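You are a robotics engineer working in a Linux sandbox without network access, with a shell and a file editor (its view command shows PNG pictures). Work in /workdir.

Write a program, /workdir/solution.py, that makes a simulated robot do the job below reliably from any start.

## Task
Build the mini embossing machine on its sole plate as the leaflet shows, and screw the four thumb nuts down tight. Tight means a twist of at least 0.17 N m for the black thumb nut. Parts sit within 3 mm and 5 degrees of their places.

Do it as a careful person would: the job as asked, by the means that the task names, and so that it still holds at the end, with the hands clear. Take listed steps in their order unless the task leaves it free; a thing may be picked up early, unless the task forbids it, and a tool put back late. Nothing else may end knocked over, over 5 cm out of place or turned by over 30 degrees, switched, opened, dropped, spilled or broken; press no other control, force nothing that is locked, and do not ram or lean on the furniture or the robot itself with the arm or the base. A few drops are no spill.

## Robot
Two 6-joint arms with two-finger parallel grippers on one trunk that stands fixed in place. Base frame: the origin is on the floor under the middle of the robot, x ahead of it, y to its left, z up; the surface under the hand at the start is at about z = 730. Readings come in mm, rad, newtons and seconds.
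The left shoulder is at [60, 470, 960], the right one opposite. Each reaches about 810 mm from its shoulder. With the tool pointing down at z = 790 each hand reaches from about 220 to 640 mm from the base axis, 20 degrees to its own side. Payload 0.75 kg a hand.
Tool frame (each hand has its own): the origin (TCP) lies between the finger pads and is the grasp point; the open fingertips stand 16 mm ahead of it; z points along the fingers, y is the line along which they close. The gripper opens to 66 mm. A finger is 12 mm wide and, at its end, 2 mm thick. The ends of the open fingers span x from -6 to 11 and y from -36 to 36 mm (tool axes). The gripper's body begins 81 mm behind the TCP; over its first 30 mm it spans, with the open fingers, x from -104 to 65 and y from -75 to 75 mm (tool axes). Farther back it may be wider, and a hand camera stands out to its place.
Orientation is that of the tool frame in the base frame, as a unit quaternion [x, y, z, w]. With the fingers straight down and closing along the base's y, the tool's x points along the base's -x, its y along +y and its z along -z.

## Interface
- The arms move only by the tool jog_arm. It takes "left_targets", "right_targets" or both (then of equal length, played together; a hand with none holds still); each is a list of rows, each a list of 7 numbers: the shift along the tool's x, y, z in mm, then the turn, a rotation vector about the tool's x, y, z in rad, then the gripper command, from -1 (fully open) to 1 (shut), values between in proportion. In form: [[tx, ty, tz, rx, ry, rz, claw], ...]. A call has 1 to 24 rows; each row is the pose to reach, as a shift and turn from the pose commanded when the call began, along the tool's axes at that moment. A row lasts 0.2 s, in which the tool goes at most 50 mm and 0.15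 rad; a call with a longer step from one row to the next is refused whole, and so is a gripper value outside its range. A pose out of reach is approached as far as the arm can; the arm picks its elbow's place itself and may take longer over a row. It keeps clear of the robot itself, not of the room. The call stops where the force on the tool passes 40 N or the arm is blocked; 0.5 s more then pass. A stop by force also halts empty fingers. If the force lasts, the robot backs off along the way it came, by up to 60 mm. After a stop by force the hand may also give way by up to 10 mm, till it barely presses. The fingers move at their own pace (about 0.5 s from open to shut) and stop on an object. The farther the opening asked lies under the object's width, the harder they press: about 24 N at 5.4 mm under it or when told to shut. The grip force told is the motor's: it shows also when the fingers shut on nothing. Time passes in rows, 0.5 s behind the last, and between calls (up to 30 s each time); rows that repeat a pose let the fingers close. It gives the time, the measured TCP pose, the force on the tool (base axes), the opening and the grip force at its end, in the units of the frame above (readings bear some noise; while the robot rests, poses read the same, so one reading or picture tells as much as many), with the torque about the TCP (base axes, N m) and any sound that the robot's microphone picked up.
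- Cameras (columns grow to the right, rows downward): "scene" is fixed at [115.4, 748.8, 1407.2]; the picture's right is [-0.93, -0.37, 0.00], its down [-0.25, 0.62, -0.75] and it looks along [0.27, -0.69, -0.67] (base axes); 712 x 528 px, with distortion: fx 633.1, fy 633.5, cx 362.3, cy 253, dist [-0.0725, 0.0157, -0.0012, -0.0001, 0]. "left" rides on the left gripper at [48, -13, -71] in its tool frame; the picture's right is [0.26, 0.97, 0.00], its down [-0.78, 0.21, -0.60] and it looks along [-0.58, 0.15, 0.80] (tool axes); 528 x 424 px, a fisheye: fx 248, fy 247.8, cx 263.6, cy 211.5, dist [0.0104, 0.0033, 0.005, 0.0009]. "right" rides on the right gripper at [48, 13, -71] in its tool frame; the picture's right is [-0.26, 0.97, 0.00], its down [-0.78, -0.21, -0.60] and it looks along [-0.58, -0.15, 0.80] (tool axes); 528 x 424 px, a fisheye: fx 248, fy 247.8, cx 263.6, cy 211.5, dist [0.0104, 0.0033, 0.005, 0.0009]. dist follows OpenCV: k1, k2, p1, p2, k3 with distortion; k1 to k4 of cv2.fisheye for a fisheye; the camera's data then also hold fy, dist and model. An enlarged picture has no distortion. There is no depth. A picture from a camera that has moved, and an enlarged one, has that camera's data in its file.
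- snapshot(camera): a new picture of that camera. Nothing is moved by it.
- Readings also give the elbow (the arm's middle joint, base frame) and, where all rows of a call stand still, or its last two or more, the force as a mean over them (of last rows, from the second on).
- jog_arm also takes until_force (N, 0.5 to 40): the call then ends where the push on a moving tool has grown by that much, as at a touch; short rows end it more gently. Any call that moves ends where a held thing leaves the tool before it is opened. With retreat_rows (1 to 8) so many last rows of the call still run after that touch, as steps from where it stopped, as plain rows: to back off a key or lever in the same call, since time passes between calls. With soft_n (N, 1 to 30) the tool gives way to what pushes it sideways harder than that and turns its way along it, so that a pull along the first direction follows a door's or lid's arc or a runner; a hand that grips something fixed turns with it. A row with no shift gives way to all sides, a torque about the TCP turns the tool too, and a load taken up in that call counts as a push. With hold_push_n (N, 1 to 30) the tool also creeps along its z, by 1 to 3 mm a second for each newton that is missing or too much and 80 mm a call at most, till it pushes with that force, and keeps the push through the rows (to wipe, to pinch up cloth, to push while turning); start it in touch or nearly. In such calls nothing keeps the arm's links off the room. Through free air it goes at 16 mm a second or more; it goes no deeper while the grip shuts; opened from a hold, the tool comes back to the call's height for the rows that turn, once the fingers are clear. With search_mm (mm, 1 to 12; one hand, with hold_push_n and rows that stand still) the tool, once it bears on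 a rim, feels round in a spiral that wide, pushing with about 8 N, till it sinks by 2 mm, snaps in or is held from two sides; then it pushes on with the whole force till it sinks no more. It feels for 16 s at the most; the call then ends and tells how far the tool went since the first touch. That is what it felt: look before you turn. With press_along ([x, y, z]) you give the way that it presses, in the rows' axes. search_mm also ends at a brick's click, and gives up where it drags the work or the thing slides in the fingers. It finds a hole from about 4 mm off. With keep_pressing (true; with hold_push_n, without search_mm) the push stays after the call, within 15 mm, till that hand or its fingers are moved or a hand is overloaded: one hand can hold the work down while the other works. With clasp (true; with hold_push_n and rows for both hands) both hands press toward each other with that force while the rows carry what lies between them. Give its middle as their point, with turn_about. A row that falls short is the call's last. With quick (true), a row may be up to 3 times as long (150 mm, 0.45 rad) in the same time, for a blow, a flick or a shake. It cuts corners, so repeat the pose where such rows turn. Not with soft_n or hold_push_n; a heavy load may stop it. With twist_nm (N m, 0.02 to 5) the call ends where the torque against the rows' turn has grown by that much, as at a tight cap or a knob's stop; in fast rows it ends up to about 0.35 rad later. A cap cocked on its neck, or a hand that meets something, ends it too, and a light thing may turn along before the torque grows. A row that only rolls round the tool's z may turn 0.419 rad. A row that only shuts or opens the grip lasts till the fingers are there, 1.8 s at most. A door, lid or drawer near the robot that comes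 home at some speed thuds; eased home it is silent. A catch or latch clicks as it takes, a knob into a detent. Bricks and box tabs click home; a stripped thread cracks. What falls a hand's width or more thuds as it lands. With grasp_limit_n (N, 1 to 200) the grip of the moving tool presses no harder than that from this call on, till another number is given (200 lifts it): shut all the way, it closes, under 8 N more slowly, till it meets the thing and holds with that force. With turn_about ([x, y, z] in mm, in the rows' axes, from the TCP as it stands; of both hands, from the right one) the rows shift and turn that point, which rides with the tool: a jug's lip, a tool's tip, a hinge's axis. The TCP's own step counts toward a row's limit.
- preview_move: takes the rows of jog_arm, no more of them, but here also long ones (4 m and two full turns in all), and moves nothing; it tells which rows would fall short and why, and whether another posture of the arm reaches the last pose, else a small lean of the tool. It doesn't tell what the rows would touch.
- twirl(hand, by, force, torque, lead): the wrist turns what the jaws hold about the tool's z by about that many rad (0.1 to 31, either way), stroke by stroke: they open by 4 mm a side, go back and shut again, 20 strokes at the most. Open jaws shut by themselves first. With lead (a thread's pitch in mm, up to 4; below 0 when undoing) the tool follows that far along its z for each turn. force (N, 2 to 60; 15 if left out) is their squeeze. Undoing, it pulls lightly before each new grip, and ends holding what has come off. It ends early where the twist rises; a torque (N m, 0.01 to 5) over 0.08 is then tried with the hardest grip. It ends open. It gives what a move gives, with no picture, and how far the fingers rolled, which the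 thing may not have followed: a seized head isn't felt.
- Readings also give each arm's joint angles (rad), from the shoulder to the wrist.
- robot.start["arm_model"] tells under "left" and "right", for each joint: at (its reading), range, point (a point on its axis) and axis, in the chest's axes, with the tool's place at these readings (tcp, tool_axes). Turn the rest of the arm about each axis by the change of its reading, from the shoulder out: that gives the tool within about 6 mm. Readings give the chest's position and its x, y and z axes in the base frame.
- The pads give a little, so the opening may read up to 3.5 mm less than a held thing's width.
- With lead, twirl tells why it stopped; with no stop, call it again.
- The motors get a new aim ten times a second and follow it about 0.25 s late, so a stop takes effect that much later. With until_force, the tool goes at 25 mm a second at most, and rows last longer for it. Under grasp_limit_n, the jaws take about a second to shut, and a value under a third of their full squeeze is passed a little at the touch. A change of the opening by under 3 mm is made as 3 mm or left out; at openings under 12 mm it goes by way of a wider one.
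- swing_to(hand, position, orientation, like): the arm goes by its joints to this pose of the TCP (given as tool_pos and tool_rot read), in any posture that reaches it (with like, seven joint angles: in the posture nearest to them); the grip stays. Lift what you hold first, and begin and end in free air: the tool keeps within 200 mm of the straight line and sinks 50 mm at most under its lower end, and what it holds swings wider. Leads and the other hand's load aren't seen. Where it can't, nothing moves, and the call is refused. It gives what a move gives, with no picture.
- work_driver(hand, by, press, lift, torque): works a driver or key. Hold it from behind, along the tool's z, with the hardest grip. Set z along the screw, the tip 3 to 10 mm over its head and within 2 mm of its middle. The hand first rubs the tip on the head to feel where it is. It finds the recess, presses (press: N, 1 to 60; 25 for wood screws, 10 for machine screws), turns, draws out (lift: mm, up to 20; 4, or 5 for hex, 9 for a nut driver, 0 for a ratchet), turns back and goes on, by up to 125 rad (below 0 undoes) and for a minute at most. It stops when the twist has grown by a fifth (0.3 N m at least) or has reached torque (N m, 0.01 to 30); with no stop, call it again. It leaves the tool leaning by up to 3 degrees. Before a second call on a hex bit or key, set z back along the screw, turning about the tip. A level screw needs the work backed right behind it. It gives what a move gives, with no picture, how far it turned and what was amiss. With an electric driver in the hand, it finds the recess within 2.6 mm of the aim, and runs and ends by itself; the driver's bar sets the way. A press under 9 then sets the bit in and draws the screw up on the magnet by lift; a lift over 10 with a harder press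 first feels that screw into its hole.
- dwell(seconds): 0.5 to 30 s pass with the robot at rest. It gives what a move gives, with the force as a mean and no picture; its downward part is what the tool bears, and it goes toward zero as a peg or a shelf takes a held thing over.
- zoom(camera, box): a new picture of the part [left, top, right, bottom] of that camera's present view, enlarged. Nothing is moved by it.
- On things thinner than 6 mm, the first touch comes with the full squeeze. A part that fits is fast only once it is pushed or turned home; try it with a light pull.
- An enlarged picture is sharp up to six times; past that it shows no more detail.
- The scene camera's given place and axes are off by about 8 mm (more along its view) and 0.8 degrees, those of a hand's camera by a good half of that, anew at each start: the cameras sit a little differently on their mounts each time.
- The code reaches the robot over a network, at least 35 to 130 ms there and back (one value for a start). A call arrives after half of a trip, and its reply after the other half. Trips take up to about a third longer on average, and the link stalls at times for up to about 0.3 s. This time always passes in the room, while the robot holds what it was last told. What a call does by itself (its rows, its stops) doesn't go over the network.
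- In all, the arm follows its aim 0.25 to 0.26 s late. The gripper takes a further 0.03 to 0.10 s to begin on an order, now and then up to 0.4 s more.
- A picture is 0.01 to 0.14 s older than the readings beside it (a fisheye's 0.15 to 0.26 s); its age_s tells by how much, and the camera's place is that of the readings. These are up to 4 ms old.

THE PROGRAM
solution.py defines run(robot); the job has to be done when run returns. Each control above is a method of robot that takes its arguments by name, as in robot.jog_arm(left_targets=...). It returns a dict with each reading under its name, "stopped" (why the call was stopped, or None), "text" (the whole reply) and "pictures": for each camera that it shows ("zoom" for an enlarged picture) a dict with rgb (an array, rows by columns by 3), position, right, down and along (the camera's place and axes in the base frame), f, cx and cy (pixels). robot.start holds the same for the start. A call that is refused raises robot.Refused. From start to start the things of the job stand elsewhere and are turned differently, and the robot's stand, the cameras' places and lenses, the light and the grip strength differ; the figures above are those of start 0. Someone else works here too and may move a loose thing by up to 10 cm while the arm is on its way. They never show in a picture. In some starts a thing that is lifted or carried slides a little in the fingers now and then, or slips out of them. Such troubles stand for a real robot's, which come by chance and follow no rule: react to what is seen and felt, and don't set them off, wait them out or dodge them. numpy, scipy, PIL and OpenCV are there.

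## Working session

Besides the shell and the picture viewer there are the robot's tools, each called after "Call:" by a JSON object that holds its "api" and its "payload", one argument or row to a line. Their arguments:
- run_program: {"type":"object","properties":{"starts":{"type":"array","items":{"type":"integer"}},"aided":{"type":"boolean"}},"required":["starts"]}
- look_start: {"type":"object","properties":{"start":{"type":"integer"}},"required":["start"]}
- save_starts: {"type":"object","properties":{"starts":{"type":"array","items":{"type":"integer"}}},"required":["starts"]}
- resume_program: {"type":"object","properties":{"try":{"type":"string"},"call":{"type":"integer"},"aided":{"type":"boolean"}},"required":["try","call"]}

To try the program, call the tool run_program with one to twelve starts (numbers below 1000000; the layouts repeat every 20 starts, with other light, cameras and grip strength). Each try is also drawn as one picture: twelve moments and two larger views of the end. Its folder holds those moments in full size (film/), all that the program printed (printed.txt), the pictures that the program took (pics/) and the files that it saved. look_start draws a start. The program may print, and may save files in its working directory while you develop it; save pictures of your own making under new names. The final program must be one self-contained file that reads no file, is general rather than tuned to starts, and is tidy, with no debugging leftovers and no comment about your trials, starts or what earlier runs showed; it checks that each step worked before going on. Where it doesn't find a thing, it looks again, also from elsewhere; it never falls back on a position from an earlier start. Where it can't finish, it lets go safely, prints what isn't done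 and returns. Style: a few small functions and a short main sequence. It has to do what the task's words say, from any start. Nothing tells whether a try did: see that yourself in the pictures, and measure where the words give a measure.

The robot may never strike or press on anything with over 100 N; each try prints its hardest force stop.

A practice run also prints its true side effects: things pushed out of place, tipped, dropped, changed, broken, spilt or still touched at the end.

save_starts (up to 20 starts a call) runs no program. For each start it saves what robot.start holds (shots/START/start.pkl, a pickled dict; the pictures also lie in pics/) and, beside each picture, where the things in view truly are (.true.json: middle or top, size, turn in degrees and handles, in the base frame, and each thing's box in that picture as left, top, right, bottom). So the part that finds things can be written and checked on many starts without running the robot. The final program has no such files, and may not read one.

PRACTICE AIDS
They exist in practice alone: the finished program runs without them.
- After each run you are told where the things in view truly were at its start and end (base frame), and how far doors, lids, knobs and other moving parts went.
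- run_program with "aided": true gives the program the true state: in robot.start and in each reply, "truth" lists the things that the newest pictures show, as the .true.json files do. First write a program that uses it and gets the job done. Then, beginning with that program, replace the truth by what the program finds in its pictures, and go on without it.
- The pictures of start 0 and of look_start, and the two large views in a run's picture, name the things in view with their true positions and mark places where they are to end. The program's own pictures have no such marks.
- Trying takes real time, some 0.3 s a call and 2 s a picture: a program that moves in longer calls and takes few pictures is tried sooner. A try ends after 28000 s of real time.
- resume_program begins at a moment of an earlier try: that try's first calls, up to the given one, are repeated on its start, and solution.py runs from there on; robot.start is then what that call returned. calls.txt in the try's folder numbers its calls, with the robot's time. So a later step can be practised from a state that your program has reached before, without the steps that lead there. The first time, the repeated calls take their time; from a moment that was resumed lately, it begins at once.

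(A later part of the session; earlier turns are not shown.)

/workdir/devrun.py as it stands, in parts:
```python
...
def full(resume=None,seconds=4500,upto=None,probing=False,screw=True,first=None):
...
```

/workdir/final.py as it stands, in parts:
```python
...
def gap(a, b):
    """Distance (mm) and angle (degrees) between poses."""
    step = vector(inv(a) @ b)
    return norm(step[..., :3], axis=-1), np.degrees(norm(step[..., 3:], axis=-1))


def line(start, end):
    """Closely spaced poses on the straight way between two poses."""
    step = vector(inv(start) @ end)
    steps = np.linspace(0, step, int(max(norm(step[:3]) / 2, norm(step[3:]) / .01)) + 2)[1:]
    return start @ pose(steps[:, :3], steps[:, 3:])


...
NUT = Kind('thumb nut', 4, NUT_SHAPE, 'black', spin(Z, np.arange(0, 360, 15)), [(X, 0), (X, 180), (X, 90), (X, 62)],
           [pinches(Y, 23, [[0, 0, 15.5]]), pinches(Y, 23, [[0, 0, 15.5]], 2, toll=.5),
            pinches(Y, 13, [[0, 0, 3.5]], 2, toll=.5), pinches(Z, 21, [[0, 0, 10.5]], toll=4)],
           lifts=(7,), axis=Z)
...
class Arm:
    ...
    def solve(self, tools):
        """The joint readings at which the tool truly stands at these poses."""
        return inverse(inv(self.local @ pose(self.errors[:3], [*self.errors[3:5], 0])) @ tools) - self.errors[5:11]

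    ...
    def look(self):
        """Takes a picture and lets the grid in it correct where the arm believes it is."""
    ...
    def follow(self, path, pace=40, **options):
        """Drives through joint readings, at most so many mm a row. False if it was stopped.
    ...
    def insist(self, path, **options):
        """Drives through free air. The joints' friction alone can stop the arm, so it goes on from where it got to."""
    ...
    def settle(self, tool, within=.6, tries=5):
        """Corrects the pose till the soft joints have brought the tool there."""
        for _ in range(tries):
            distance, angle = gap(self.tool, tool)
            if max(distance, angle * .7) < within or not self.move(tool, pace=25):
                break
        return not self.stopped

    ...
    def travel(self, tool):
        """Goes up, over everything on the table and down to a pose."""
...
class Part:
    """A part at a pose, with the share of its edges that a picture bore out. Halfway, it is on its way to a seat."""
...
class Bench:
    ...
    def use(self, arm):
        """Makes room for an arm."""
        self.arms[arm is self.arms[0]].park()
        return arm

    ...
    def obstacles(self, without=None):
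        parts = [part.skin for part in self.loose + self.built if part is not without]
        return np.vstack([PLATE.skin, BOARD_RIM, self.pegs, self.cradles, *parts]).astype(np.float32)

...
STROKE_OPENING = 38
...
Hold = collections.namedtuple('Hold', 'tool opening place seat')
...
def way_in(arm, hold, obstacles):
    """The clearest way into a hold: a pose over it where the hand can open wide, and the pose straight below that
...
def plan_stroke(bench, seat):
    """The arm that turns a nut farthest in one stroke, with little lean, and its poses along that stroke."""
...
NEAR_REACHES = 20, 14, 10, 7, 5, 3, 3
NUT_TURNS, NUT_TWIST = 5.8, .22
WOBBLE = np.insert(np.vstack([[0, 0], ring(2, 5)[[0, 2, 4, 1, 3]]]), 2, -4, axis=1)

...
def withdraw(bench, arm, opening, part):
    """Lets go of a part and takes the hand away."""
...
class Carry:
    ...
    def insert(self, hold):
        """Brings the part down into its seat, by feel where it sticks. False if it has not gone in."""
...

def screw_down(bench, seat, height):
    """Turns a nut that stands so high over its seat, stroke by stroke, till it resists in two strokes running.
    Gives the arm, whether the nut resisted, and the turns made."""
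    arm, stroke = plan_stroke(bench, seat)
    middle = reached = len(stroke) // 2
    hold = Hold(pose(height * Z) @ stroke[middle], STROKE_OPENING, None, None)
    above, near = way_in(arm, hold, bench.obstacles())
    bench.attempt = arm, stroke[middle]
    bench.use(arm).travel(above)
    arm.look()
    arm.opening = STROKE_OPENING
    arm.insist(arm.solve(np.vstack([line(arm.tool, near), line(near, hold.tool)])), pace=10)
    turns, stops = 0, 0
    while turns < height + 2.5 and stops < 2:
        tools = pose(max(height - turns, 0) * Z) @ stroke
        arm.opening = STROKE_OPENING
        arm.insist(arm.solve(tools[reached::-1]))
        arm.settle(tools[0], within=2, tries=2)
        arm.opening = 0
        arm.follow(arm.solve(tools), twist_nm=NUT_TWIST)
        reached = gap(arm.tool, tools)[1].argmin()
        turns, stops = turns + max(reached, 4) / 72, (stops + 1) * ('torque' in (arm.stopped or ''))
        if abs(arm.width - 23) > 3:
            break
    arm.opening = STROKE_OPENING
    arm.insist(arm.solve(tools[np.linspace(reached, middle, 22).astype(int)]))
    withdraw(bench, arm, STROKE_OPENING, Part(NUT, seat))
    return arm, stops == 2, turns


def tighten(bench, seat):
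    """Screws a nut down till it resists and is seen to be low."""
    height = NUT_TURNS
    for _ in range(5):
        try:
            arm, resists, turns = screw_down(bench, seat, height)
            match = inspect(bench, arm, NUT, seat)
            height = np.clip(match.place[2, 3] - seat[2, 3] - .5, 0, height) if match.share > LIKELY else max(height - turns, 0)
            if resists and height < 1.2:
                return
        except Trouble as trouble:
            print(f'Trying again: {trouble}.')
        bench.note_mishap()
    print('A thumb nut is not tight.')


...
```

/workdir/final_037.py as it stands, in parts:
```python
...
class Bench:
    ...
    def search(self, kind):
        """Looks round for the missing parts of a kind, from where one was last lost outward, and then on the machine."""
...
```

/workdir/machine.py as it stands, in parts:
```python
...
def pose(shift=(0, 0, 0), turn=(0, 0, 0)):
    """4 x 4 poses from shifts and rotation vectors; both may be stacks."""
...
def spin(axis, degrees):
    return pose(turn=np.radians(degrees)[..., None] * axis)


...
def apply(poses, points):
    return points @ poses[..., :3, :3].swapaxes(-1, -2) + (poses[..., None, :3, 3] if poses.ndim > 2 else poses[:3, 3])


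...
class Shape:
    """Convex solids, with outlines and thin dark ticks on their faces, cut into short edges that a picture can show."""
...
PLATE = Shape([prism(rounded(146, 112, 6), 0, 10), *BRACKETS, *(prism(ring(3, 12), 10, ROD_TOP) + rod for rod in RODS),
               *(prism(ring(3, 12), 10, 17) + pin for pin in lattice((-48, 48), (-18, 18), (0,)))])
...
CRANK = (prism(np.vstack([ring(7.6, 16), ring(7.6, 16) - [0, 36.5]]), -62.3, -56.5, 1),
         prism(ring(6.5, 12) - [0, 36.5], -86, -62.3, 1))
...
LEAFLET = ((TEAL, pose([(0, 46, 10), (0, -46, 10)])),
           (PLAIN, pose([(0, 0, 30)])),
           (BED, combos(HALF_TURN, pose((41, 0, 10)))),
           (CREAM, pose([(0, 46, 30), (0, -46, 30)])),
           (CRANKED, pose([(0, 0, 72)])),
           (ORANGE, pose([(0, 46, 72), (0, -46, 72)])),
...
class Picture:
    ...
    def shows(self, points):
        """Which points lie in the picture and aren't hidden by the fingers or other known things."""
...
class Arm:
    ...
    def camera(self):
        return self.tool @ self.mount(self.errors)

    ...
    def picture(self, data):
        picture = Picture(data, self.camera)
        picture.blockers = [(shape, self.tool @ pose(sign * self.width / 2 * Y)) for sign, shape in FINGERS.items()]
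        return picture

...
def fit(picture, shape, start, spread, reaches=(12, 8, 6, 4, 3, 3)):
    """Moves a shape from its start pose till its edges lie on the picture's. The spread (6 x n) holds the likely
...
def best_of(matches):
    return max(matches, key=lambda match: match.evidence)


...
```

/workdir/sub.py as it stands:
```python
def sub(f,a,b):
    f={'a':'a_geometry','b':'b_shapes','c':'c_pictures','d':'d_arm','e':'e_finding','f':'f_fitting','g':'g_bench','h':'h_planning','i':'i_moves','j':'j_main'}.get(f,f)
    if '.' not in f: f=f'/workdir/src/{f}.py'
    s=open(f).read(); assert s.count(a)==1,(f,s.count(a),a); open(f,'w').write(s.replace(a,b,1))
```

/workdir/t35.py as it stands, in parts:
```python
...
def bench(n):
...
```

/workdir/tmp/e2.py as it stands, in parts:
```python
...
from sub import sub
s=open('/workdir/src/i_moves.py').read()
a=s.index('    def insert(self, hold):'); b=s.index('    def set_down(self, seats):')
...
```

```bash
cd /workdir && export OPENBLAS_NUM_THREADS=1 && cat > t82.py <<'E'
import sys,dev,numpy as np,cv2
import machine as m
from machine import *
run=sys.argv[1]
L=dev.log(run); seat=pose((0,0,72))
txt=open(f'runs/{run}/log.txt').read().split('\n')
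c0=[int(l[1:].split()[0]) for l in txt if 'PICK orange' in l][0]-8
sh=Shape(CRANK)
blk=[(PLATE,np.eye(4))]+[(k.shape,s) for k,ss in LEAFLET[:4] for s in ss]
for e in L['pics']:
    n=int(e['file'].split('_')[0])
    if n<c0: continue
    p=dev.picture(m,e); p.blockers+=blk
    knob=apply(seat,np.array([[0,-80,-36.5]]))
    if not p.shows(knob)[0] or norm(p.camera[:3,3]-knob[0])>300: continue
    ms=[fit(p,sh,seat@spin(Y,np.array(a)),np.diag([1.5,1.5,1.5,.01,.06,.01]),(7,5,3,3)) for a in (-24,-16,-8,0,8,16,24)]
    b=best_of(ms)
    if b.share>.5: print(e['file'],e['tag'],'share %.2f'%b.share,'knob',(apply(b.place,np.array([0,-80,-36.5]))).round(1))
E
python3 t82.py 038_start244; grep -n "PICK\|PUT\| insert\|FELT\| lower\|inspect" runs/038_start244/log.txt | awk '/PICK roller with/{f=1} f' | head -30 | cut -c1-190
```

```text
460_right inspect share 0.77 knob [  0.3 -79.2  35.1]
461_zoom inspect share 0.86 knob [  0.1 -79.7  35.3]
516_right held share 0.84 knob [ -0.8 -79.8  35.5]
517_zoom held share 0.89 knob [ -1.5 -79.9  35.9]
530_right inspect share 0.86 knob [ -1.2 -79.6  35.5]
531_zoom inspect share 0.85 knob [ -1.7 -79.9  35.5]
534_right confirm share 0.74 knob [ -0.6 -79.5  35.2]
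535_zoom confirm share 0.71 knob [ -2.4 -79.8  37.1]
561_right inspect share 0.51 knob [ -0.1 -78.8  35.1]
632_right held share 0.83 knob [ -0.6 -80.2  35.7]
651_right inspect share 0.86 knob [  1.2 -79.9  35.7]
655_right inspect share 0.83 knob [  1.  -79.2  35.6]
727_right inspect share 0.84 knob [  1.3 -79.1  35.8]
728_zoom inspect share 0.62 knob [  0.3 -79.4  34.5]
730_right inspect share 0.85 knob [  1.3 -80.   35.7]
735_right inspect share 0.86 knob [  1.1 -80.2  35.9]
737_right inspect share 0.88 knob [  1.4 -80.   35.8]
739_right inspect share 0.89 knob [  1.7 -79.7  35.7]
741_right inspect share 0.89 knob [  1.8 -79.8  35.6]
743_right inspect share 0.89 knob [  1.6 -79.7  35.6]
745_right inspect share 0.89 knob [  1.3 -79.6  35.5]
747_right inspect share 0.82 knob [  0.8 -79.6  35.6]
749_right inspect share 0.84 knob [  0.4 -79.4  35.3]
751_right inspect share 0.91 knob [ -0.4 -79.3  35.4]
753_right inspect share 0.90 knob [ -0.9 -79.1  35.6]
755_right inspect share 0.84 knob [ -1.1 -79.   35.2]
757_right inspect share 0.79 knob [ -1.1 -79.1  35.6]
759_right inspect share 0.75 knob [ -1.1 -79.1  35.3]
929_right held share 0.83 knob [ -0.2 -80.2  35.5]
930_zoom held share 0.85 knob [ -0.5 -80.8  34.2]
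956_right inspect share 0.83 knob [ -0.4 -79.7  35.4]
957_zoom inspect share 0.71 knob [ -0.5 -79.9  35. ]
959_right inspect share 0.82 knob [ -0.4 -80.3  35.2]
1012_right inspect share 0.88 knob [ -0.5 -80.7  35.3]
1013_zoom inspect share 0.73 knob [ -0.4 -80.6  35.8]
1015_right inspect share 0.87 knob [ -0.4 -81.2  35.5]
1020_right inspect share 0.87 knob [ -0.4 -81.5  35.4]
1022_right inspect share 0.85 knob [ -0.2 -81.6  35.6]
1024_right inspect share 0.82 knob [ -0.3 -81.4  35.4]
1026_right inspect share 0.79 knob [ -0.2 -81.7  35.3]
1028_right inspect share 0.75 knob [ -0.1 -81.3  35.3]
1030_right inspect share 0.72 knob [ -0.1 -81.1  35.4]
1032_right inspect share 0.76 knob [ -0.1 -80.8  35.5]
1034_right inspect share 0.82 knob [ -0.2 -80.5  35.7]
1036_right inspect share 0.81 knob [ -0.2 -80.6  35.6]
1038_right inspect share 0.80 knob [  0.2 -81.2  35.5]
1040_right inspect share 0.64 knob [ -0.4 -80.9  35.3]
1042_right inspect share 0.68 knob [ -0.6 -80.7  35.3]
1044_right inspect share 0.58 knob [ -0.4 -80.7  35.5]
1166_right inspect share 0.54 knob [ -5.1 -79.7  35.2]
1168_right inspect share 0.50 knob [ -4.6 -80.   35.5]
385:[428 t=598] PICK roller with crank [  21. -266.   33.] share 0.94 tilt 0 ('right', 'lean', 12, 'w', 22.0, 'open', 40.0, 'cost', 0.8, 'seat', 'skew', 0)
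398:[441 t=619] PUT (array([ 0.,  0., 72.]), 'lean', 13, 'seat')
411:[454 t=636]  lower True [ 0.3 -0.1  1.1]
412:[454 t=636]  insert True [ 0.4 -0.1  1.1 -0.1 -0.1  0.1]
418:[461 t=644]  inspect [ 0.2 -0.1  2.3  1.8  0.3  0.4] share 0.78
420:[461 t=644] PICK orange bearing block [-30. 397.   4.] share 0.93 tilt 16 ('left', 'lean', 38, 'w', 14.0, 'open', 32.0, 'cost', 4.6, 'seat', 'skew', 0)
435:[476 t=666] PUT (array([ 0., 46., 72.]), 'lean', 53, 'seat')
449:[490 t=682]  lower True [0.5 0.4 0.1]
450:[490 t=682]  insert True [-0.5 -0.5  0.1 -0.1  0.   0.1]
455:[496 t=688]  inspect [ 0.3 -0.6 -0.2  0.4  0.3  0. ] share 0.95
457:[496 t=688] PICK orange bearing block [-119.  217.   12.] share 0.93 tilt 0 ('right', 'lean', 23, 'w', 14.0, 'open', 32.0, 'cost', 2.8, 'seat', 'skew', 0)
473:[512 t=716] PUT (array([  0., -46.,  72.]), 'lean', 21, 'seat')
485:[524 t=729]  lower True [-0.1 -0.5  1.1]
486:[524 t=729]  insert True [0.1 0.5 1.1 0.1 0.  0. ]
492:[531 t=736]  inspect [-0.3  1.6  0.4  2.8  1.9 -0. ] share 0.82
494:[531 t=736] PICK hood [ -99. -175.   20.] share 0.90 tilt 0 ('right', 'lean', 15, 'w', 12.0, 'open', 30.0, 'cost', 1.3, 'seat', 'skew', 0)
505:[542 t=750] PUT (array([ 0.,  0., 96.]), 'lean', 14, 'seat')
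518:[555 t=767]  lower True [ 0.3 -0.2  1.3]
519:[555 t=767]  insert True [-0.3  0.2  1.4 -0.1  0.   0.1]
525:[562 t=775]  inspect [-0.3  0.  -0.   0.  -0.2 -0.1] share 0.94
527:[562 t=775] PICK thumb nut [  64. -449.   -7.] share 0.75 tilt 180 ('right', 'lean', 37, 'w', 23.0, 'open', 33.0, 'cost', 12.9, 'stop', 'skew', 0)
548:[584 t=802] PICK thumb nut [  14. -522.   -7.] share 0.70 tilt 180 ('right', 'lean', 37, 'w', 23.0, 'open', 33.0, 'cost', 12.6, 'stop', 'skew', 0)
561:[597 t=821] PUT (array([-154.,  -45.,   11.]), 'lean', 52, 'stop')
571:[607 t=838]  lower True [-0.2 -0.9  1.2]
580:[614 t=847] PICK thumb nut [-145.  -50.   11.] share 1.00 tilt 90 ('right', 'lean', 22, 'w', 23.0, 'open', 41.0, 'cost', 3.1, 'seat', 'skew', 0)
593:[627 t=866] PUT (array([ 28., -46., 109.]), 'lean', 68, 'seat')
613:[646 t=894]  insert True [ -0.4   0.3  -2.3   0.2  -0.3 -64.8]
618:[652 t=900]  inspect [ 0.   1.   3.3 -0.8 -1.4  1.4] share 0.89
694:[728 t=1122]  inspect [-0.5 -0.6 -0.2 -0.5 -1.   4.8] share 0.85
720:[764 t=1149] PICK thumb nut [ -53. -407.   -7.] share 0.77 tilt 0 ('right', 'lean', 30, 'w', 23.0, 'open', 41.0, 'cost', 2.0, 'seat', 'skew', 0)
```

```bash
cd /workdir && export OPENBLAS_NUM_THREADS=1 && python3 - <<'E'
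from sub import sub
sub('i',"NUT_TURNS, NUT_TWIST = 5.8, .22\n","NUT_TURNS = 5.8\nSNUG, FIRM = .22, .42\n")
s=open('src/i_moves.py').read()
a=s.index("def screw_down("); b=s.index("def tighten(")
new='''def swivel(arm, stroke, end):
    """Opens the fingers and takes them along a stroke to one of its poses."""
    steps = np.linspace(gap(arm.tool, stroke)[1].argmin(), end, len(stroke))
    arm.opening = STROKE_OPENING
    arm.insist(arm.solve(stroke[steps.round().astype(int)]))


def twist(arm, stroke, torque):
    """Shuts the fingers on a nut and turns along a stroke, up to a torque. Gives the turns made."""
    arm.settle(stroke[0], within=2, tries=2)
    arm.opening = 0
    arm.follow(arm.solve(stroke), twist_nm=torque)
    return max(gap(arm.tool, stroke)[1].argmin(), 4) / 72


def screw_down(bench, seat, height):
    """Turns a nut that stands so high over its seat, stroke by stroke, till it is snug in two strokes running,
    and then gives it a short firm twist. Gives the arm, whether all that worked, and the turns made."""
    arm, stroke = plan_stroke(bench, seat)
    middle = len(stroke) // 2
    hold = Hold(pose(height * Z) @ stroke[middle], STROKE_OPENING, None, None)
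    above, near = way_in(arm, hold, bench.obstacles())
    bench.attempt = arm, stroke[middle]
    bench.use(arm).travel(above)
    arm.look()
    arm.opening = STROKE_OPENING
    arm.insist(arm.solve(np.vstack([line(arm.tool, near), line(near, hold.tool)])), pace=10)
    turns, stops, gripped = 0, 0, True
    while gripped and turns < height + 2.5 and stops < 2:
        tools = pose(max(height - turns, 0) * Z) @ stroke
        swivel(arm, tools, 0)
        turns += twist(arm, tools, SNUG)
        stops, gripped = (stops + 1) * ('torque' in (arm.stopped or '')), abs(arm.width - 23) < 3
    if gripped and stops == 2:
        first = max(middle - 7, 0)
        swivel(arm, tools, first)
        twist(arm, tools[first:first + 15], FIRM)
        gripped = abs(arm.width - 23) < 3 and 'force' not in (arm.stopped or '')
    swivel(arm, tools, middle)
    withdraw(bench, arm, STROKE_OPENING, Part(NUT, seat))
    return arm, gripped and stops == 2, turns


'''
open('src/i_moves.py','w').write(s[:a]+new+s[b:])
E
grep -n "NUT_TWIST" src/*.py *.py | grep -v "final\|machine\|solution"; python3 dev.py && python3 build.py && python3 lint.py | head -1; awk 'length>128' final.py; timeout 400 python3 mock.py 3 | tail -3; grep -h -o "stopped in row [0-9]* ([a-z]* hand): [^;]*" runs/03[48]_start*/log.txt | sed 's/row [0-9]* ([a-z]* hand)//' | sed 's/[0-9.]\+/N/g' | sort | uniq -c; grep -h "torque grew" runs/038_start240/log.txt | head -1
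```

```text
long fit_grid 30
3 built 15 moves 20 calls 669 sim 1072 cpu 39 {'feed b hand': (36, -1.2)}
     29 stopped in : it sank and bears again, or is held from two sides
      4 stopped in : the force on the tool passed its limit at N N (the readings are from after the stop)
      3 stopped in : the held thing left the tool
    157 stopped in : the torque grew by the amount asked
[594 t=983]    jog r 21 tip [ 28.1 -44.8 117.5] lean 8 w 22.2 F [-1.  -1.9 -1.1] M [ 0.19 -0.19 -0.28] stopped in row 12 (right hand): the torque grew by the amount asked; the commanded pose is now the measured one
```

```bash
cd /workdir && cat > solution.py <<'E'
import sys; sys.path.insert(0,'/workdir')
from devrun import *
run=full(seconds=7500,probing=True)
E
cp final.py final_039.py; rm -rf src_039; cp -r src src_039
```

```text
(no output)
```

Call:
{"api": "run_program", "payload": {
  "starts": [260,262,264,265,270,271,276,278],
  "aided": true
}}

```text
start 260: the program ran to its end; ended at 2163 s after 1486 calls; force stops 0; side effects: none; picture: runs/039_start260/film.png
truly, at the start (base frame, mm): teal bearing block middle [291.0, 74.0, 757.0], turned -5.0 degrees; teal bearing block middle [495.0, -109.0, 757.0], turned 16.0 degrees; cream bearing block middle [515.0, 108.0, 768.0], turned -50.0 degrees; cream bearing block middle [379.0, 214.0, 768.0], turned 155.0 degrees; orange bearing block middle [530.0, 201.0, 759.0], turned -26.0 degrees; orange bearing block middle [409.0, 311.0, 759.0], turned -7.0 degrees; plain steel roller middle [506.0, -245.0, 769.0], turned -90.0 degrees; roller with crank middle [435.0, -261.0, 780.0], turned -90.0 degrees; cream feed bed middle [537.0, 308.0, 762.0], turned -135.0 degrees; cream feed bed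 middle [372.0, 404.0, 754.0], turned 86.0 degrees; teal machine hood middle [315.0, -170.0, 768.0], turned -90.0 degrees; black thumb nut middle [342.0, -401.0, 740.0], turned 149.0 degrees; black thumb nut middle [410.0, -397.0, 740.0], turned 100.0 degrees; black thumb nut middle [394.0, -214.0, 757.0], turned -91.0 degrees; black thumb nut middle [338.0, -349.0, 757.0], turned 78.0 degrees; sole plate middle [415.0, 5.0, 802.0], turned -90.0 degrees
truly, at the end (base frame, mm): teal bearing block middle [391.0, 61.0, 771.0], turned 111.0 degrees; teal bearing block middle [425.0, -25.0, 771.0], turned -69.0 degrees; cream bearing block middle [426.0, -25.0, 801.0], turned -69.0 degrees; cream bearing block middle [392.0, 61.0, 802.0], turned 111.0 degrees; orange bearing block middle [517.0, -42.0, 763.0], turned -92.0 degrees; orange bearing block middle [394.0, 62.0, 835.0], turned -70.0 degrees; plain steel roller middle [409.0, 17.0, 780.0], turned -68.0 degrees; roller with crank middle [417.0, 3.0, 806.0], turned -69.0 degrees; cream feed bed middle [446.0, 33.0, 774.0], turned -69.0 degrees; cream feed bed middle [370.0, 4.0, 778.0], turned 112.0 degrees; teal machine hood middle [315.0, -170.0, 768.0], turned -90.0 degrees; black thumb nut middle [342.0, -401.0, 740.0], turned 149.0 degrees; black thumb nut middle [410.0, -397.0, 740.0], turned 100.0 degrees; black thumb nut middle [394.0, -214.0, 757.0], turned -91.0 degrees; black thumb nut middle [338.0, -349.0, 757.0], turned 78.0 degrees; yellow t-shirt middle [585.0, 516.0, 758.0], its own corners (two of the hem, then the upper outer ends) [[648.0, 498.0, 732.0], [619.0, 585.0, 732.0], [589.0, 612.0, 731.0], [629.0, 434.0, 731.0]], the middle of its top edge [485.0, 537.0, 732.0], 21% lying open
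Stopped: the orange bearing block could not be built in. Not built in: hood, orange bearing block, thumb nut.
sim 2163
real 4626 cpu 294

start 262: the program ran to its end; ended at 2404 s after 1361 calls; force stops 1, the hardest at 40 N; side effects: none; picture: runs/039_start262/film.png
truly, at the start (base frame, mm): teal bearing block middle [388.0, 131.0, 757.0], turned -18.0 degrees; teal bearing block middle [560.0, -80.0, 757.0], turned -91.0 degrees; cream bearing block middle [639.0, 50.0, 768.0], turned -167.0 degrees; cream bearing block middle [399.0, 308.0, 768.0], turned 61.0 degrees; orange bearing block middle [605.0, 365.0, 759.0], turned 96.0 degrees; orange bearing block middle [678.0, 248.0, 737.0], turned -1.0 degrees; plain steel roller middle [606.0, -245.0, 769.0], turned -90.0 degrees; roller with crank middle [535.0, -261.0, 780.0], turned -90.0 degrees; cream feed bed middle [526.0, 285.0, 762.0], turned -87.0 degrees; cream feed bed middle [499.0, 373.0, 762.0], turned 16.0 degrees; teal machine hood middle [415.0, -170.0, 768.0], turned -90.0 degrees; black thumb nut middle [615.0, -333.0, 757.0], turned 158.0 degrees; black thumb nut middle [498.0, -341.0, 757.0], turned 176.0 degrees; black thumb nut middle [471.0, -385.0, 740.0], turned 115.0 degrees; black thumb nut middle [550.0, -364.0, 757.0], turned -74.0 degrees; sole plate middle [515.0, 5.0, 802.0], turned -90.0 degrees
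truly, at the end (base frame, mm): teal bearing block middle [514.0, 51.0, 767.0], turned -89.0 degrees; teal bearing block middle [514.0, -41.0, 767.0], turned -90.0 degrees; cream bearing block middle [514.0, -41.0, 798.0], turned -90.0 degrees; cream bearing block middle [515.0, 51.0, 798.0], turned -90.0 degrees; orange bearing block middle [515.0, 52.0, 831.0], turned 90.0 degrees; orange bearing block middle [514.0, -41.0, 831.0], turned -91.0 degrees; plain steel roller middle [514.0, 5.0, 776.0], turned 90.0 degrees; roller with crank middle [514.0, -11.0, 802.0], turned -90.0 degrees; cream feed bed middle [473.0, 6.0, 772.0], turned 89.0 degrees; cream feed bed middle [556.0, 5.0, 772.0], turned -90.0 degrees; teal machine hood middle [514.0, 5.0, 855.0], turned -90.0 degrees; black thumb nut middle [487.0, 51.0, 859.0], turned -165.0 degrees; black thumb nut middle [487.0, -41.0, 859.0], turned 100.0 degrees; black thumb nut middle [543.0, -41.0, 859.0], turned 52.0 degrees; black thumb nut middle [543.0, 51.0, 859.0], turned 24.0 degrees; yellow t-shirt middle [685.0, 516.0, 758.0], its own corners (two of the hem, then the upper outer ends) [[748.0, 498.0, 732.0], [719.0, 585.0, 732.0], [689.0, 612.0, 731.0], [729.0, 434.0, 731.0]], the middle of its top edge [585.0, 537.0, 732.0], 21% lying open
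sim 2404
real 4811 cpu 366

start 264: the program ran to its end; ended at 2160 s after 1270 calls; force stops 0; side effects: none; picture: runs/039_start264/film.png
truly, at the start (base frame, mm): teal bearing block middle [384.0, -71.0, 757.0], turned 147.0 degrees; teal bearing block middle [604.0, -196.0, 757.0], turned 43.0 degrees; cream bearing block middle [585.0, 40.0, 768.0], turned -90.0 degrees; cream bearing block middle [386.0, 213.0, 768.0], turned 26.0 degrees; orange bearing block middle [397.0, 121.0, 759.0], turned -50.0 degrees; orange bearing block middle [484.0, 303.0, 752.0], turned 21.0 degrees; plain steel roller middle [606.0, -345.0, 769.0], turned -90.0 degrees; roller with crank middle [535.0, -361.0, 780.0], turned -90.0 degrees; cream feed bed middle [588.0, 270.0, 762.0], turned -173.0 degrees; cream feed bed middle [464.0, 204.0, 762.0], turned -79.0 degrees; teal machine hood middle [415.0, -270.0, 768.0], turned -90.0 degrees; black thumb nut middle [577.0, -543.0, 740.0], turned 134.0 degrees; black thumb nut middle [457.0, -403.0, 757.0], turned 107.0 degrees; black thumb nut middle [378.0, -442.0, 757.0], turned -170.0 degrees; black thumb nut middle [463.0, -502.0, 740.0], turned -50.0 degrees; sole plate middle [515.0, -95.0, 802.0], turned -90.0 degrees
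truly, at the end (base frame, mm): teal bearing block middle [514.0, -49.0, 767.0], turned -90.0 degrees; teal bearing block middle [514.0, -141.0, 767.0], turned -90.0 degrees; cream bearing block middle [514.0, -141.0, 798.0], turned 90.0 degrees; cream bearing block middle [514.0, -48.0, 798.0], turned 90.0 degrees; orange bearing block middle [515.0, -141.0, 831.0], turned -90.0 degrees; orange bearing block middle [515.0, -49.0, 831.0], turned -91.0 degrees; plain steel roller middle [514.0, -96.0, 776.0], turned -90.0 degrees; roller with crank middle [515.0, -110.0, 802.0], turned -90.0 degrees; cream feed bed middle [474.0, -95.0, 772.0], turned 90.0 degrees; cream feed bed middle [556.0, -95.0, 772.0], turned -90.0 degrees; teal machine hood middle [515.0, -95.0, 855.0], turned 90.0 degrees; black thumb nut middle [543.0, -141.0, 859.0], turned -49.0 degrees; black thumb nut middle [487.0, -48.0, 859.0], turned -148.0 degrees; black thumb nut middle [487.0, -140.0, 859.0], turned -74.0 degrees; black thumb nut middle [543.0, -49.0, 859.0], turned -110.0 degrees; yellow t-shirt middle [685.0, 416.0, 758.0], its own corners (two of the hem, then the upper outer ends) [[748.0, 398.0, 732.0], [719.0, 485.0, 732.0], [689.0, 512.0, 731.0], [729.0, 334.0, 731.0]], the middle of its top edge [585.0, 437.0, 732.0], 21% lying open
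sim 2160
real 3967 cpu 158

start 265: the program ran to its end; ended at 2051 s after 1194 calls; force stops 2, the hardest at 40 N; side effects: none; picture: runs/039_start265/film.png
truly, at the start (base frame, mm): teal bearing block middle [319.0, 152.0, 757.0], turned -131.0 degrees; teal bearing block middle [630.0, -267.0, 737.0], turned 179.0 degrees; cream bearing block middle [548.0, 101.0, 768.0], turned -100.0 degrees; cream bearing block middle [367.0, 403.0, 751.0], turned 120.0 degrees; orange bearing block middle [326.0, 291.0, 759.0], turned 150.0 degrees; orange bearing block middle [435.0, 368.0, 759.0], turned -7.0 degrees; plain steel roller middle [556.0, -245.0, 769.0], turned -90.0 degrees; roller with crank middle [485.0, -261.0, 780.0], turned -90.0 degrees; cream feed bed middle [503.0, 359.0, 762.0], turned -104.0 degrees; cream feed bed middle [433.0, 271.0, 762.0], turned 147.0 degrees; teal machine hood middle [365.0, -170.0, 768.0], turned -90.0 degrees; black thumb nut middle [432.0, -423.0, 740.0], turned 52.0 degrees; black thumb nut middle [310.0, -401.0, 740.0], turned 104.0 degrees; black thumb nut middle [563.0, -329.0, 757.0], turned -54.0 degrees; black thumb nut middle [436.0, -318.0, 757.0], turned -156.0 degrees; sole plate middle [465.0, 5.0, 802.0], turned -90.0 degrees
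truly, at the end (base frame, mm): teal bearing block middle [465.0, 52.0, 767.0], turned 90.0 degrees; teal bearing block middle [464.0, -40.0, 767.0], turned 90.0 degrees; cream bearing block middle [464.0, -41.0, 798.0], turned -90.0 degrees; cream bearing block middle [465.0, 52.0, 798.0], turned -90.0 degrees; orange bearing block middle [465.0, -40.0, 831.0], turned -90.0 degrees; orange bearing block middle [466.0, 52.0, 831.0], turned -90.0 degrees; plain steel roller middle [465.0, 6.0, 776.0], turned 90.0 degrees; roller with crank middle [465.0, -10.0, 802.0], turned -90.0 degrees; cream feed bed middle [425.0, 5.0, 772.0], turned 90.0 degrees; cream feed bed middle [506.0, 5.0, 772.0], turned -91.0 degrees; teal machine hood middle [466.0, 6.0, 855.0], turned 89.0 degrees; black thumb nut middle [493.0, 51.0, 859.0], turned -17.0 degrees; black thumb nut middle [493.0, -41.0, 859.0], turned 2.0 degrees; black thumb nut middle [437.0, -41.0, 859.0], turned -69.0 degrees; black thumb nut middle [437.0, 51.0, 859.0], turned -52.0 degrees; yellow t-shirt middle [635.0, 516.0, 758.0], its own corners (two of the hem, then the upper outer ends) [[698.0, 498.0, 732.0], [669.0, 585.0, 732.0], [639.0, 612.0, 731.0], [679.0, 434.0, 731.0]], the middle of its top edge [535.0, 537.0, 732.0], 21% lying open
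sim 2051
real 4085 cpu 151

start 270: the program ran to its end; ended at 2067 s after 1194 calls; force stops 0; side effects: none; picture: runs/039_start270/film.png
truly, at the start (base frame, mm): teal bearing block middle [366.0, 287.0, 757.0], turned 107.0 degrees; teal bearing block middle [576.0, -117.0, 757.0], turned -90.0 degrees; cream bearing block middle [620.0, -2.0, 768.0], turned 159.0 degrees; cream bearing block middle [404.0, 398.0, 751.0], turned -98.0 degrees; orange bearing block middle [585.0, 195.0, 759.0], turned -90.0 degrees; orange bearing block middle [381.0, 227.0, 759.0], turned -129.0 degrees; plain steel roller middle [606.0, -245.0, 769.0], turned -90.0 degrees; roller with crank middle [535.0, -261.0, 780.0], turned -90.0 degrees; cream feed bed middle [634.0, 285.0, 762.0], turned 13.0 degrees; cream feed bed middle [481.0, 323.0, 762.0], turned 160.0 degrees; teal machine hood middle [415.0, -170.0, 768.0], turned -90.0 degrees; black thumb nut middle [485.0, -211.0, 757.0], turned 49.0 degrees; black thumb nut middle [546.0, -382.0, 740.0], turned -46.0 degrees; black thumb nut middle [483.0, -335.0, 757.0], turned 149.0 degrees; black thumb nut middle [597.0, -338.0, 757.0], turned -146.0 degrees; embossing machine board middle [490.0, 5.0, 764.0], turned -90.0 degrees
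truly, at the end (base frame, mm): teal bearing block middle [515.0, 51.0, 767.0], turned -90.0 degrees; teal bearing block middle [515.0, -41.0, 767.0], turned -90.0 degrees; cream bearing block middle [515.0, -41.0, 798.0], turned 90.0 degrees; cream bearing block middle [515.0, 51.0, 798.0], turned 90.0 degrees; orange bearing block middle [515.0, -40.0, 831.0], turned -90.0 degrees; orange bearing block middle [515.0, 51.0, 831.0], turned 89.0 degrees; plain steel roller middle [514.0, 5.0, 776.0], turned 90.0 degrees; roller with crank middle [515.0, -11.0, 802.0], turned -90.0 degrees; cream feed bed middle [556.0, 5.0, 772.0], turned -90.0 degrees; cream feed bed middle [474.0, 6.0, 772.0], turned 90.0 degrees; teal machine hood middle [516.0, 6.0, 855.0], turned -90.0 degrees; black thumb nut middle [487.0, 51.0, 859.0], turned 83.0 degrees; black thumb nut middle [543.0, -41.0, 859.0], turned -132.0 degrees; black thumb nut middle [487.0, -41.0, 859.0], turned 68.0 degrees; black thumb nut middle [543.0, 51.0, 859.0], turned 168.0 degrees; yellow t-shirt middle [685.0, 516.0, 758.0], its own corners (two of the hem, then the upper outer ends) [[748.0, 498.0, 732.0], [719.0, 585.0, 732.0], [689.0, 612.0, 731.0], [729.0, 434.0, 731.0]], the middle of its top edge [585.0, 537.0, 732.0], 21% lying open
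sim 2067
real 4627 cpu 148

start 271: the program ran to its end; ended at 2020 s after 1157 calls; force stops 1, the hardest at 40 N; side effects: none; picture: runs/039_start271/film.png
truly, at the start (base frame, mm): teal bearing block middle [317.0, -61.0, 757.0], turned -173.0 degrees; teal bearing block middle [584.0, -65.0, 757.0], turned -12.0 degrees; cream bearing block middle [587.0, 123.0, 754.0], turned -28.0 degrees; cream bearing block middle [457.0, 318.0, 768.0], turned 130.0 degrees; orange bearing block middle [522.0, 225.0, 759.0], turned -100.0 degrees; orange bearing block middle [401.0, 405.0, 751.0], turned -143.0 degrees; plain steel roller middle [556.0, -245.0, 769.0], turned -90.0 degrees; roller with crank middle [485.0, -261.0, 780.0], turned -90.0 degrees; cream feed bed middle [578.0, 299.0, 762.0], turned -35.0 degrees; cream feed bed middle [380.0, 325.0, 762.0], turned 90.0 degrees; teal machine hood middle [365.0, -170.0, 768.0], turned -90.0 degrees; black thumb nut middle [541.0, -335.0, 757.0], turned -39.0 degrees; black thumb nut middle [404.0, -325.0, 757.0], turned -61.0 degrees; black thumb nut middle [382.0, -379.0, 740.0], turned -167.0 degrees; black thumb nut middle [358.0, -334.0, 757.0], turned -69.0 degrees; sole plate middle [465.0, 5.0, 802.0], turned -90.0 degrees
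truly, at the end (base frame, mm): teal bearing block middle [464.0, -40.0, 767.0], turned -90.0 degrees; teal bearing block middle [465.0, 52.0, 767.0], turned -90.0 degrees; cream bearing block middle [465.0, -41.0, 798.0], turned -90.0 degrees; cream bearing block middle [465.0, 51.0, 798.0], turned -91.0 degrees; orange bearing block middle [465.0, -41.0, 831.0], turned -90.0 degrees; orange bearing block middle [465.0, 51.0, 831.0], turned 90.0 degrees; plain steel roller middle [464.0, 6.0, 776.0], turned -90.0 degrees; roller with crank middle [465.0, -11.0, 802.0], turned -91.0 degrees; cream feed bed middle [424.0, 5.0, 772.0], turned 90.0 degrees; teal machine hood middle [465.0, 5.0, 855.0], turned 90.0 degrees; black thumb nut middle [437.0, -41.0, 859.0], turned -77.0 degrees; black thumb nut middle [437.0, 51.0, 859.0], turned 61.0 degrees; black thumb nut middle [493.0, -41.0, 859.0], turned 133.0 degrees; black thumb nut middle [493.0, 51.0, 859.0], turned 23.0 degrees; yellow t-shirt middle [635.0, 516.0, 758.0], its own corners (two of the hem, then the upper outer ends) [[698.0, 498.0, 732.0], [669.0, 585.0, 732.0], [639.0, 612.0, 731.0], [679.0, 434.0, 731.0]], the middle of its top edge [535.0, 537.0, 732.0], 21% lying open; sole plate middle [465.0, 5.0, 802.0], turned -90.0 degrees
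sim 2020
real 4566 cpu 135

start 276: the program ran to its end; ended at 1959 s after 1134 calls; force stops 0; side effects: none; picture: runs/039_start276/film.png
truly, at the start (base frame, mm): teal bearing block middle [391.0, -10.0, 757.0], turned 31.0 degrees; teal bearing block middle [569.0, -153.0, 757.0], turned 87.0 degrees; cream bearing block middle [585.0, 140.0, 768.0], turned -90.0 degrees; cream bearing block middle [408.0, 230.0, 768.0], turned -126.0 degrees; orange bearing block middle [675.0, 322.0, 742.0], turned 171.0 degrees; orange bearing block middle [504.0, 290.0, 759.0], turned 176.0 degrees; plain steel roller middle [606.0, -245.0, 769.0], turned -90.0 degrees; roller with crank middle [535.0, -261.0, 780.0], turned -90.0 degrees; cream feed bed middle [570.0, 336.0, 762.0], turned 143.0 degrees; cream feed bed middle [407.0, 371.0, 762.0], turned -70.0 degrees; teal machine hood middle [415.0, -170.0, 768.0], turned -90.0 degrees; black thumb nut middle [412.0, -424.0, 740.0], turned 117.0 degrees; black thumb nut middle [573.0, -379.0, 740.0], turned -33.0 degrees; black thumb nut middle [523.0, -387.0, 740.0], turned 126.0 degrees; black thumb nut middle [364.0, -347.0, 757.0], turned -68.0 degrees; embossing machine board middle [490.0, 5.0, 764.0], turned -90.0 degrees
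truly, at the end (base frame, mm): teal bearing block middle [516.0, 52.0, 767.0], turned 90.0 degrees; teal bearing block middle [515.0, -41.0, 767.0], turned 90.0 degrees; cream bearing block middle [515.0, -41.0, 798.0], turned -90.0 degrees; cream bearing block middle [516.0, 52.0, 798.0], turned 90.0 degrees; orange bearing block middle [516.0, 51.0, 831.0], turned -90.0 degrees; orange bearing block middle [515.0, -41.0, 831.0], turned -90.0 degrees; plain steel roller middle [516.0, 6.0, 776.0], turned 90.0 degrees; roller with crank middle [515.0, -11.0, 802.0], turned -90.0 degrees; cream feed bed middle [556.0, 4.0, 772.0], turned -91.0 degrees; cream feed bed middle [474.0, 6.0, 772.0], turned 89.0 degrees; teal machine hood middle [515.0, 5.0, 855.0], turned -90.0 degrees; black thumb nut middle [543.0, -41.0, 859.0], turned -124.0 degrees; black thumb nut middle [487.0, -41.0, 859.0], turned -97.0 degrees; black thumb nut middle [543.0, 51.0, 859.0], turned 97.0 degrees; black thumb nut middle [487.0, 51.0, 859.0], turned -148.0 degrees; yellow t-shirt middle [685.0, 516.0, 758.0], its own corners (two of the hem, then the upper outer ends) [[748.0, 498.0, 732.0], [719.0, 585.0, 732.0], [689.0, 612.0, 731.0], [729.0, 434.0, 731.0]], the middle of its top edge [585.0, 537.0, 732.0], 21% lying open
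sim 1959
real 3885 cpu 129

start 278: the program ran to its end; ended at 2256 s after 1314 calls; force stops 0; side effects: none; picture: runs/039_start278/film.png
truly, at the start (base frame, mm): teal bearing block middle [371.0, -98.0, 757.0], turned 99.0 degrees; teal bearing block middle [612.0, -151.0, 757.0], turned 34.0 degrees; cream bearing block middle [571.0, 58.0, 768.0], turned 109.0 degrees; cream bearing block middle [531.0, 323.0, 768.0], turned -128.0 degrees; orange bearing block middle [608.0, 163.0, 759.0], turned 50.0 degrees; orange bearing block middle [433.0, 163.0, 759.0], turned 83.0 degrees; plain steel roller middle [606.0, -295.0, 769.0], turned -90.0 degrees; roller with crank middle [535.0, -311.0, 780.0], turned -90.0 degrees; cream feed bed middle [553.0, 242.0, 762.0], turned -169.0 degrees; cream feed bed middle [395.0, 294.0, 762.0], turned -94.0 degrees; teal machine hood middle [415.0, -220.0, 768.0], turned -90.0 degrees; black thumb nut middle [547.0, -440.0, 740.0], turned 55.0 degrees; black thumb nut middle [480.0, -440.0, 740.0], turned 170.0 degrees; black thumb nut middle [420.0, -443.0, 740.0], turned -56.0 degrees; black thumb nut middle [358.0, -452.0, 740.0], turned 129.0 degrees; sole plate middle [515.0, -45.0, 802.0], turned -90.0 degrees
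truly, at the end (base frame, mm): teal bearing block middle [515.0, 1.0, 767.0], turned 90.0 degrees; teal bearing block middle [515.0, -91.0, 767.0], turned -90.0 degrees; cream bearing block middle [515.0, -91.0, 798.0], turned -90.0 degrees; cream bearing block middle [515.0, 1.0, 798.0], turned -90.0 degrees; orange bearing block middle [516.0, 1.0, 831.0], turned 90.0 degrees; orange bearing block middle [515.0, -91.0, 831.0], turned -91.0 degrees; plain steel roller middle [515.0, -46.0, 776.0], turned 89.0 degrees; roller with crank middle [516.0, -62.0, 802.0], turned -90.0 degrees; cream feed bed middle [557.0, -45.0, 772.0], turned -89.0 degrees; cream feed bed middle [475.0, -45.0, 772.0], turned 89.0 degrees; teal machine hood middle [516.0, -45.0, 855.0], turned 90.0 degrees; black thumb nut middle [487.0, -91.0, 859.0], turned -64.0 degrees; black thumb nut middle [488.0, 1.0, 859.0], turned -58.0 degrees; black thumb nut middle [544.0, 1.0, 859.0], turned -127.0 degrees; black thumb nut middle [543.0, -91.0, 859.0], turned 40.0 degrees; yellow t-shirt middle [685.0, 466.0, 758.0], its own corners (two of the hem, then the upper outer ends) [[748.0, 448.0, 732.0], [719.0, 535.0, 732.0], [689.0, 562.0, 731.0], [729.0, 384.0, 731.0]], the middle of its top edge [585.0, 487.0, 732.0], 21% lying open
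sim 2256
real 4440 cpu 170
```

```bash
cd /workdir && cp final_037.py solution.py; python3 - <<'E'
import re,glob
for d in sorted(glob.glob('runs/039_start*')):
    out=[]
    for l in open(d+'/log.txt'):
        if 'PROBE' in l:
            g=re.search(r'grip ([\d.]+)',l).group(1); ps=[(float(a),int(b)) for a,b in re.findall(r'(-?[\d.]+)/(-?\d+)',l)]
            out.append(f'moved {(ps[0][1]-ps[-1][1]+180)%360-180} peak {max(p[0] for p in ps):.2f}')
    print(d[-3:],'grip',g if out else '-',' | '.join(out))
    print('    ',[l.split('SAY ')[1].strip().replace('Trying again: ','') for l in open(d+'/log.txt') if 'SAY' in l][:8])
E
```

```text
260 grip - 
     ['the orange bearing block does not sit in its place.', 'the orange bearing block does not sit in its place.', 'the orange bearing block is not held in a way that gets it to its seat.', 'the orange bearing block is not where it was seen.', 'the orange bearing block does not go down.', 'the orange bearing block is not where it was seen.', 'the orange bearing block does not go down.', 'the orange bearing block is not where it was seen.']
262 grip 26.5 moved 2 peak 0.47 | moved 9 peak 0.47 | moved 4 peak 0.54 | moved 3 peak 0.39
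     ['the thumb nut is not where it was seen.']
264 grip 29.9 moved 4 peak 0.48 | moved 3 peak 0.39 | moved 3 peak 0.46 | moved 4 peak 0.53
     []
265 grip 33.2 moved 3 peak 0.46 | moved 2 peak 0.46 | moved 2 peak 0.40 | moved 3 peak 0.38
     ['the thumb nut is not where it was seen.']
270 grip 33.4 moved 4 peak 0.60 | moved 8 peak 0.60 | moved 6 peak 0.54 | moved 4 peak 0.58
     []
271 grip 21.9 moved 4 peak 0.39 | moved 2 peak 0.41 | moved 3 peak 0.43 | moved 3 peak 0.43
     ['the teal bearing block is not where it was seen.']
276 grip 33.4 moved 3 peak 0.57 | moved 3 peak 0.47 | moved 4 peak 0.55 | moved 3 peak 0.42
     []
278 grip 33.1 moved 4 peak 0.46 | moved 3 peak 0.47 | moved 6 peak 0.51 | moved 3 peak 0.47
     ['the feed bed is not where it was seen.', 'the cream bearing block is not where it was seen.']
```

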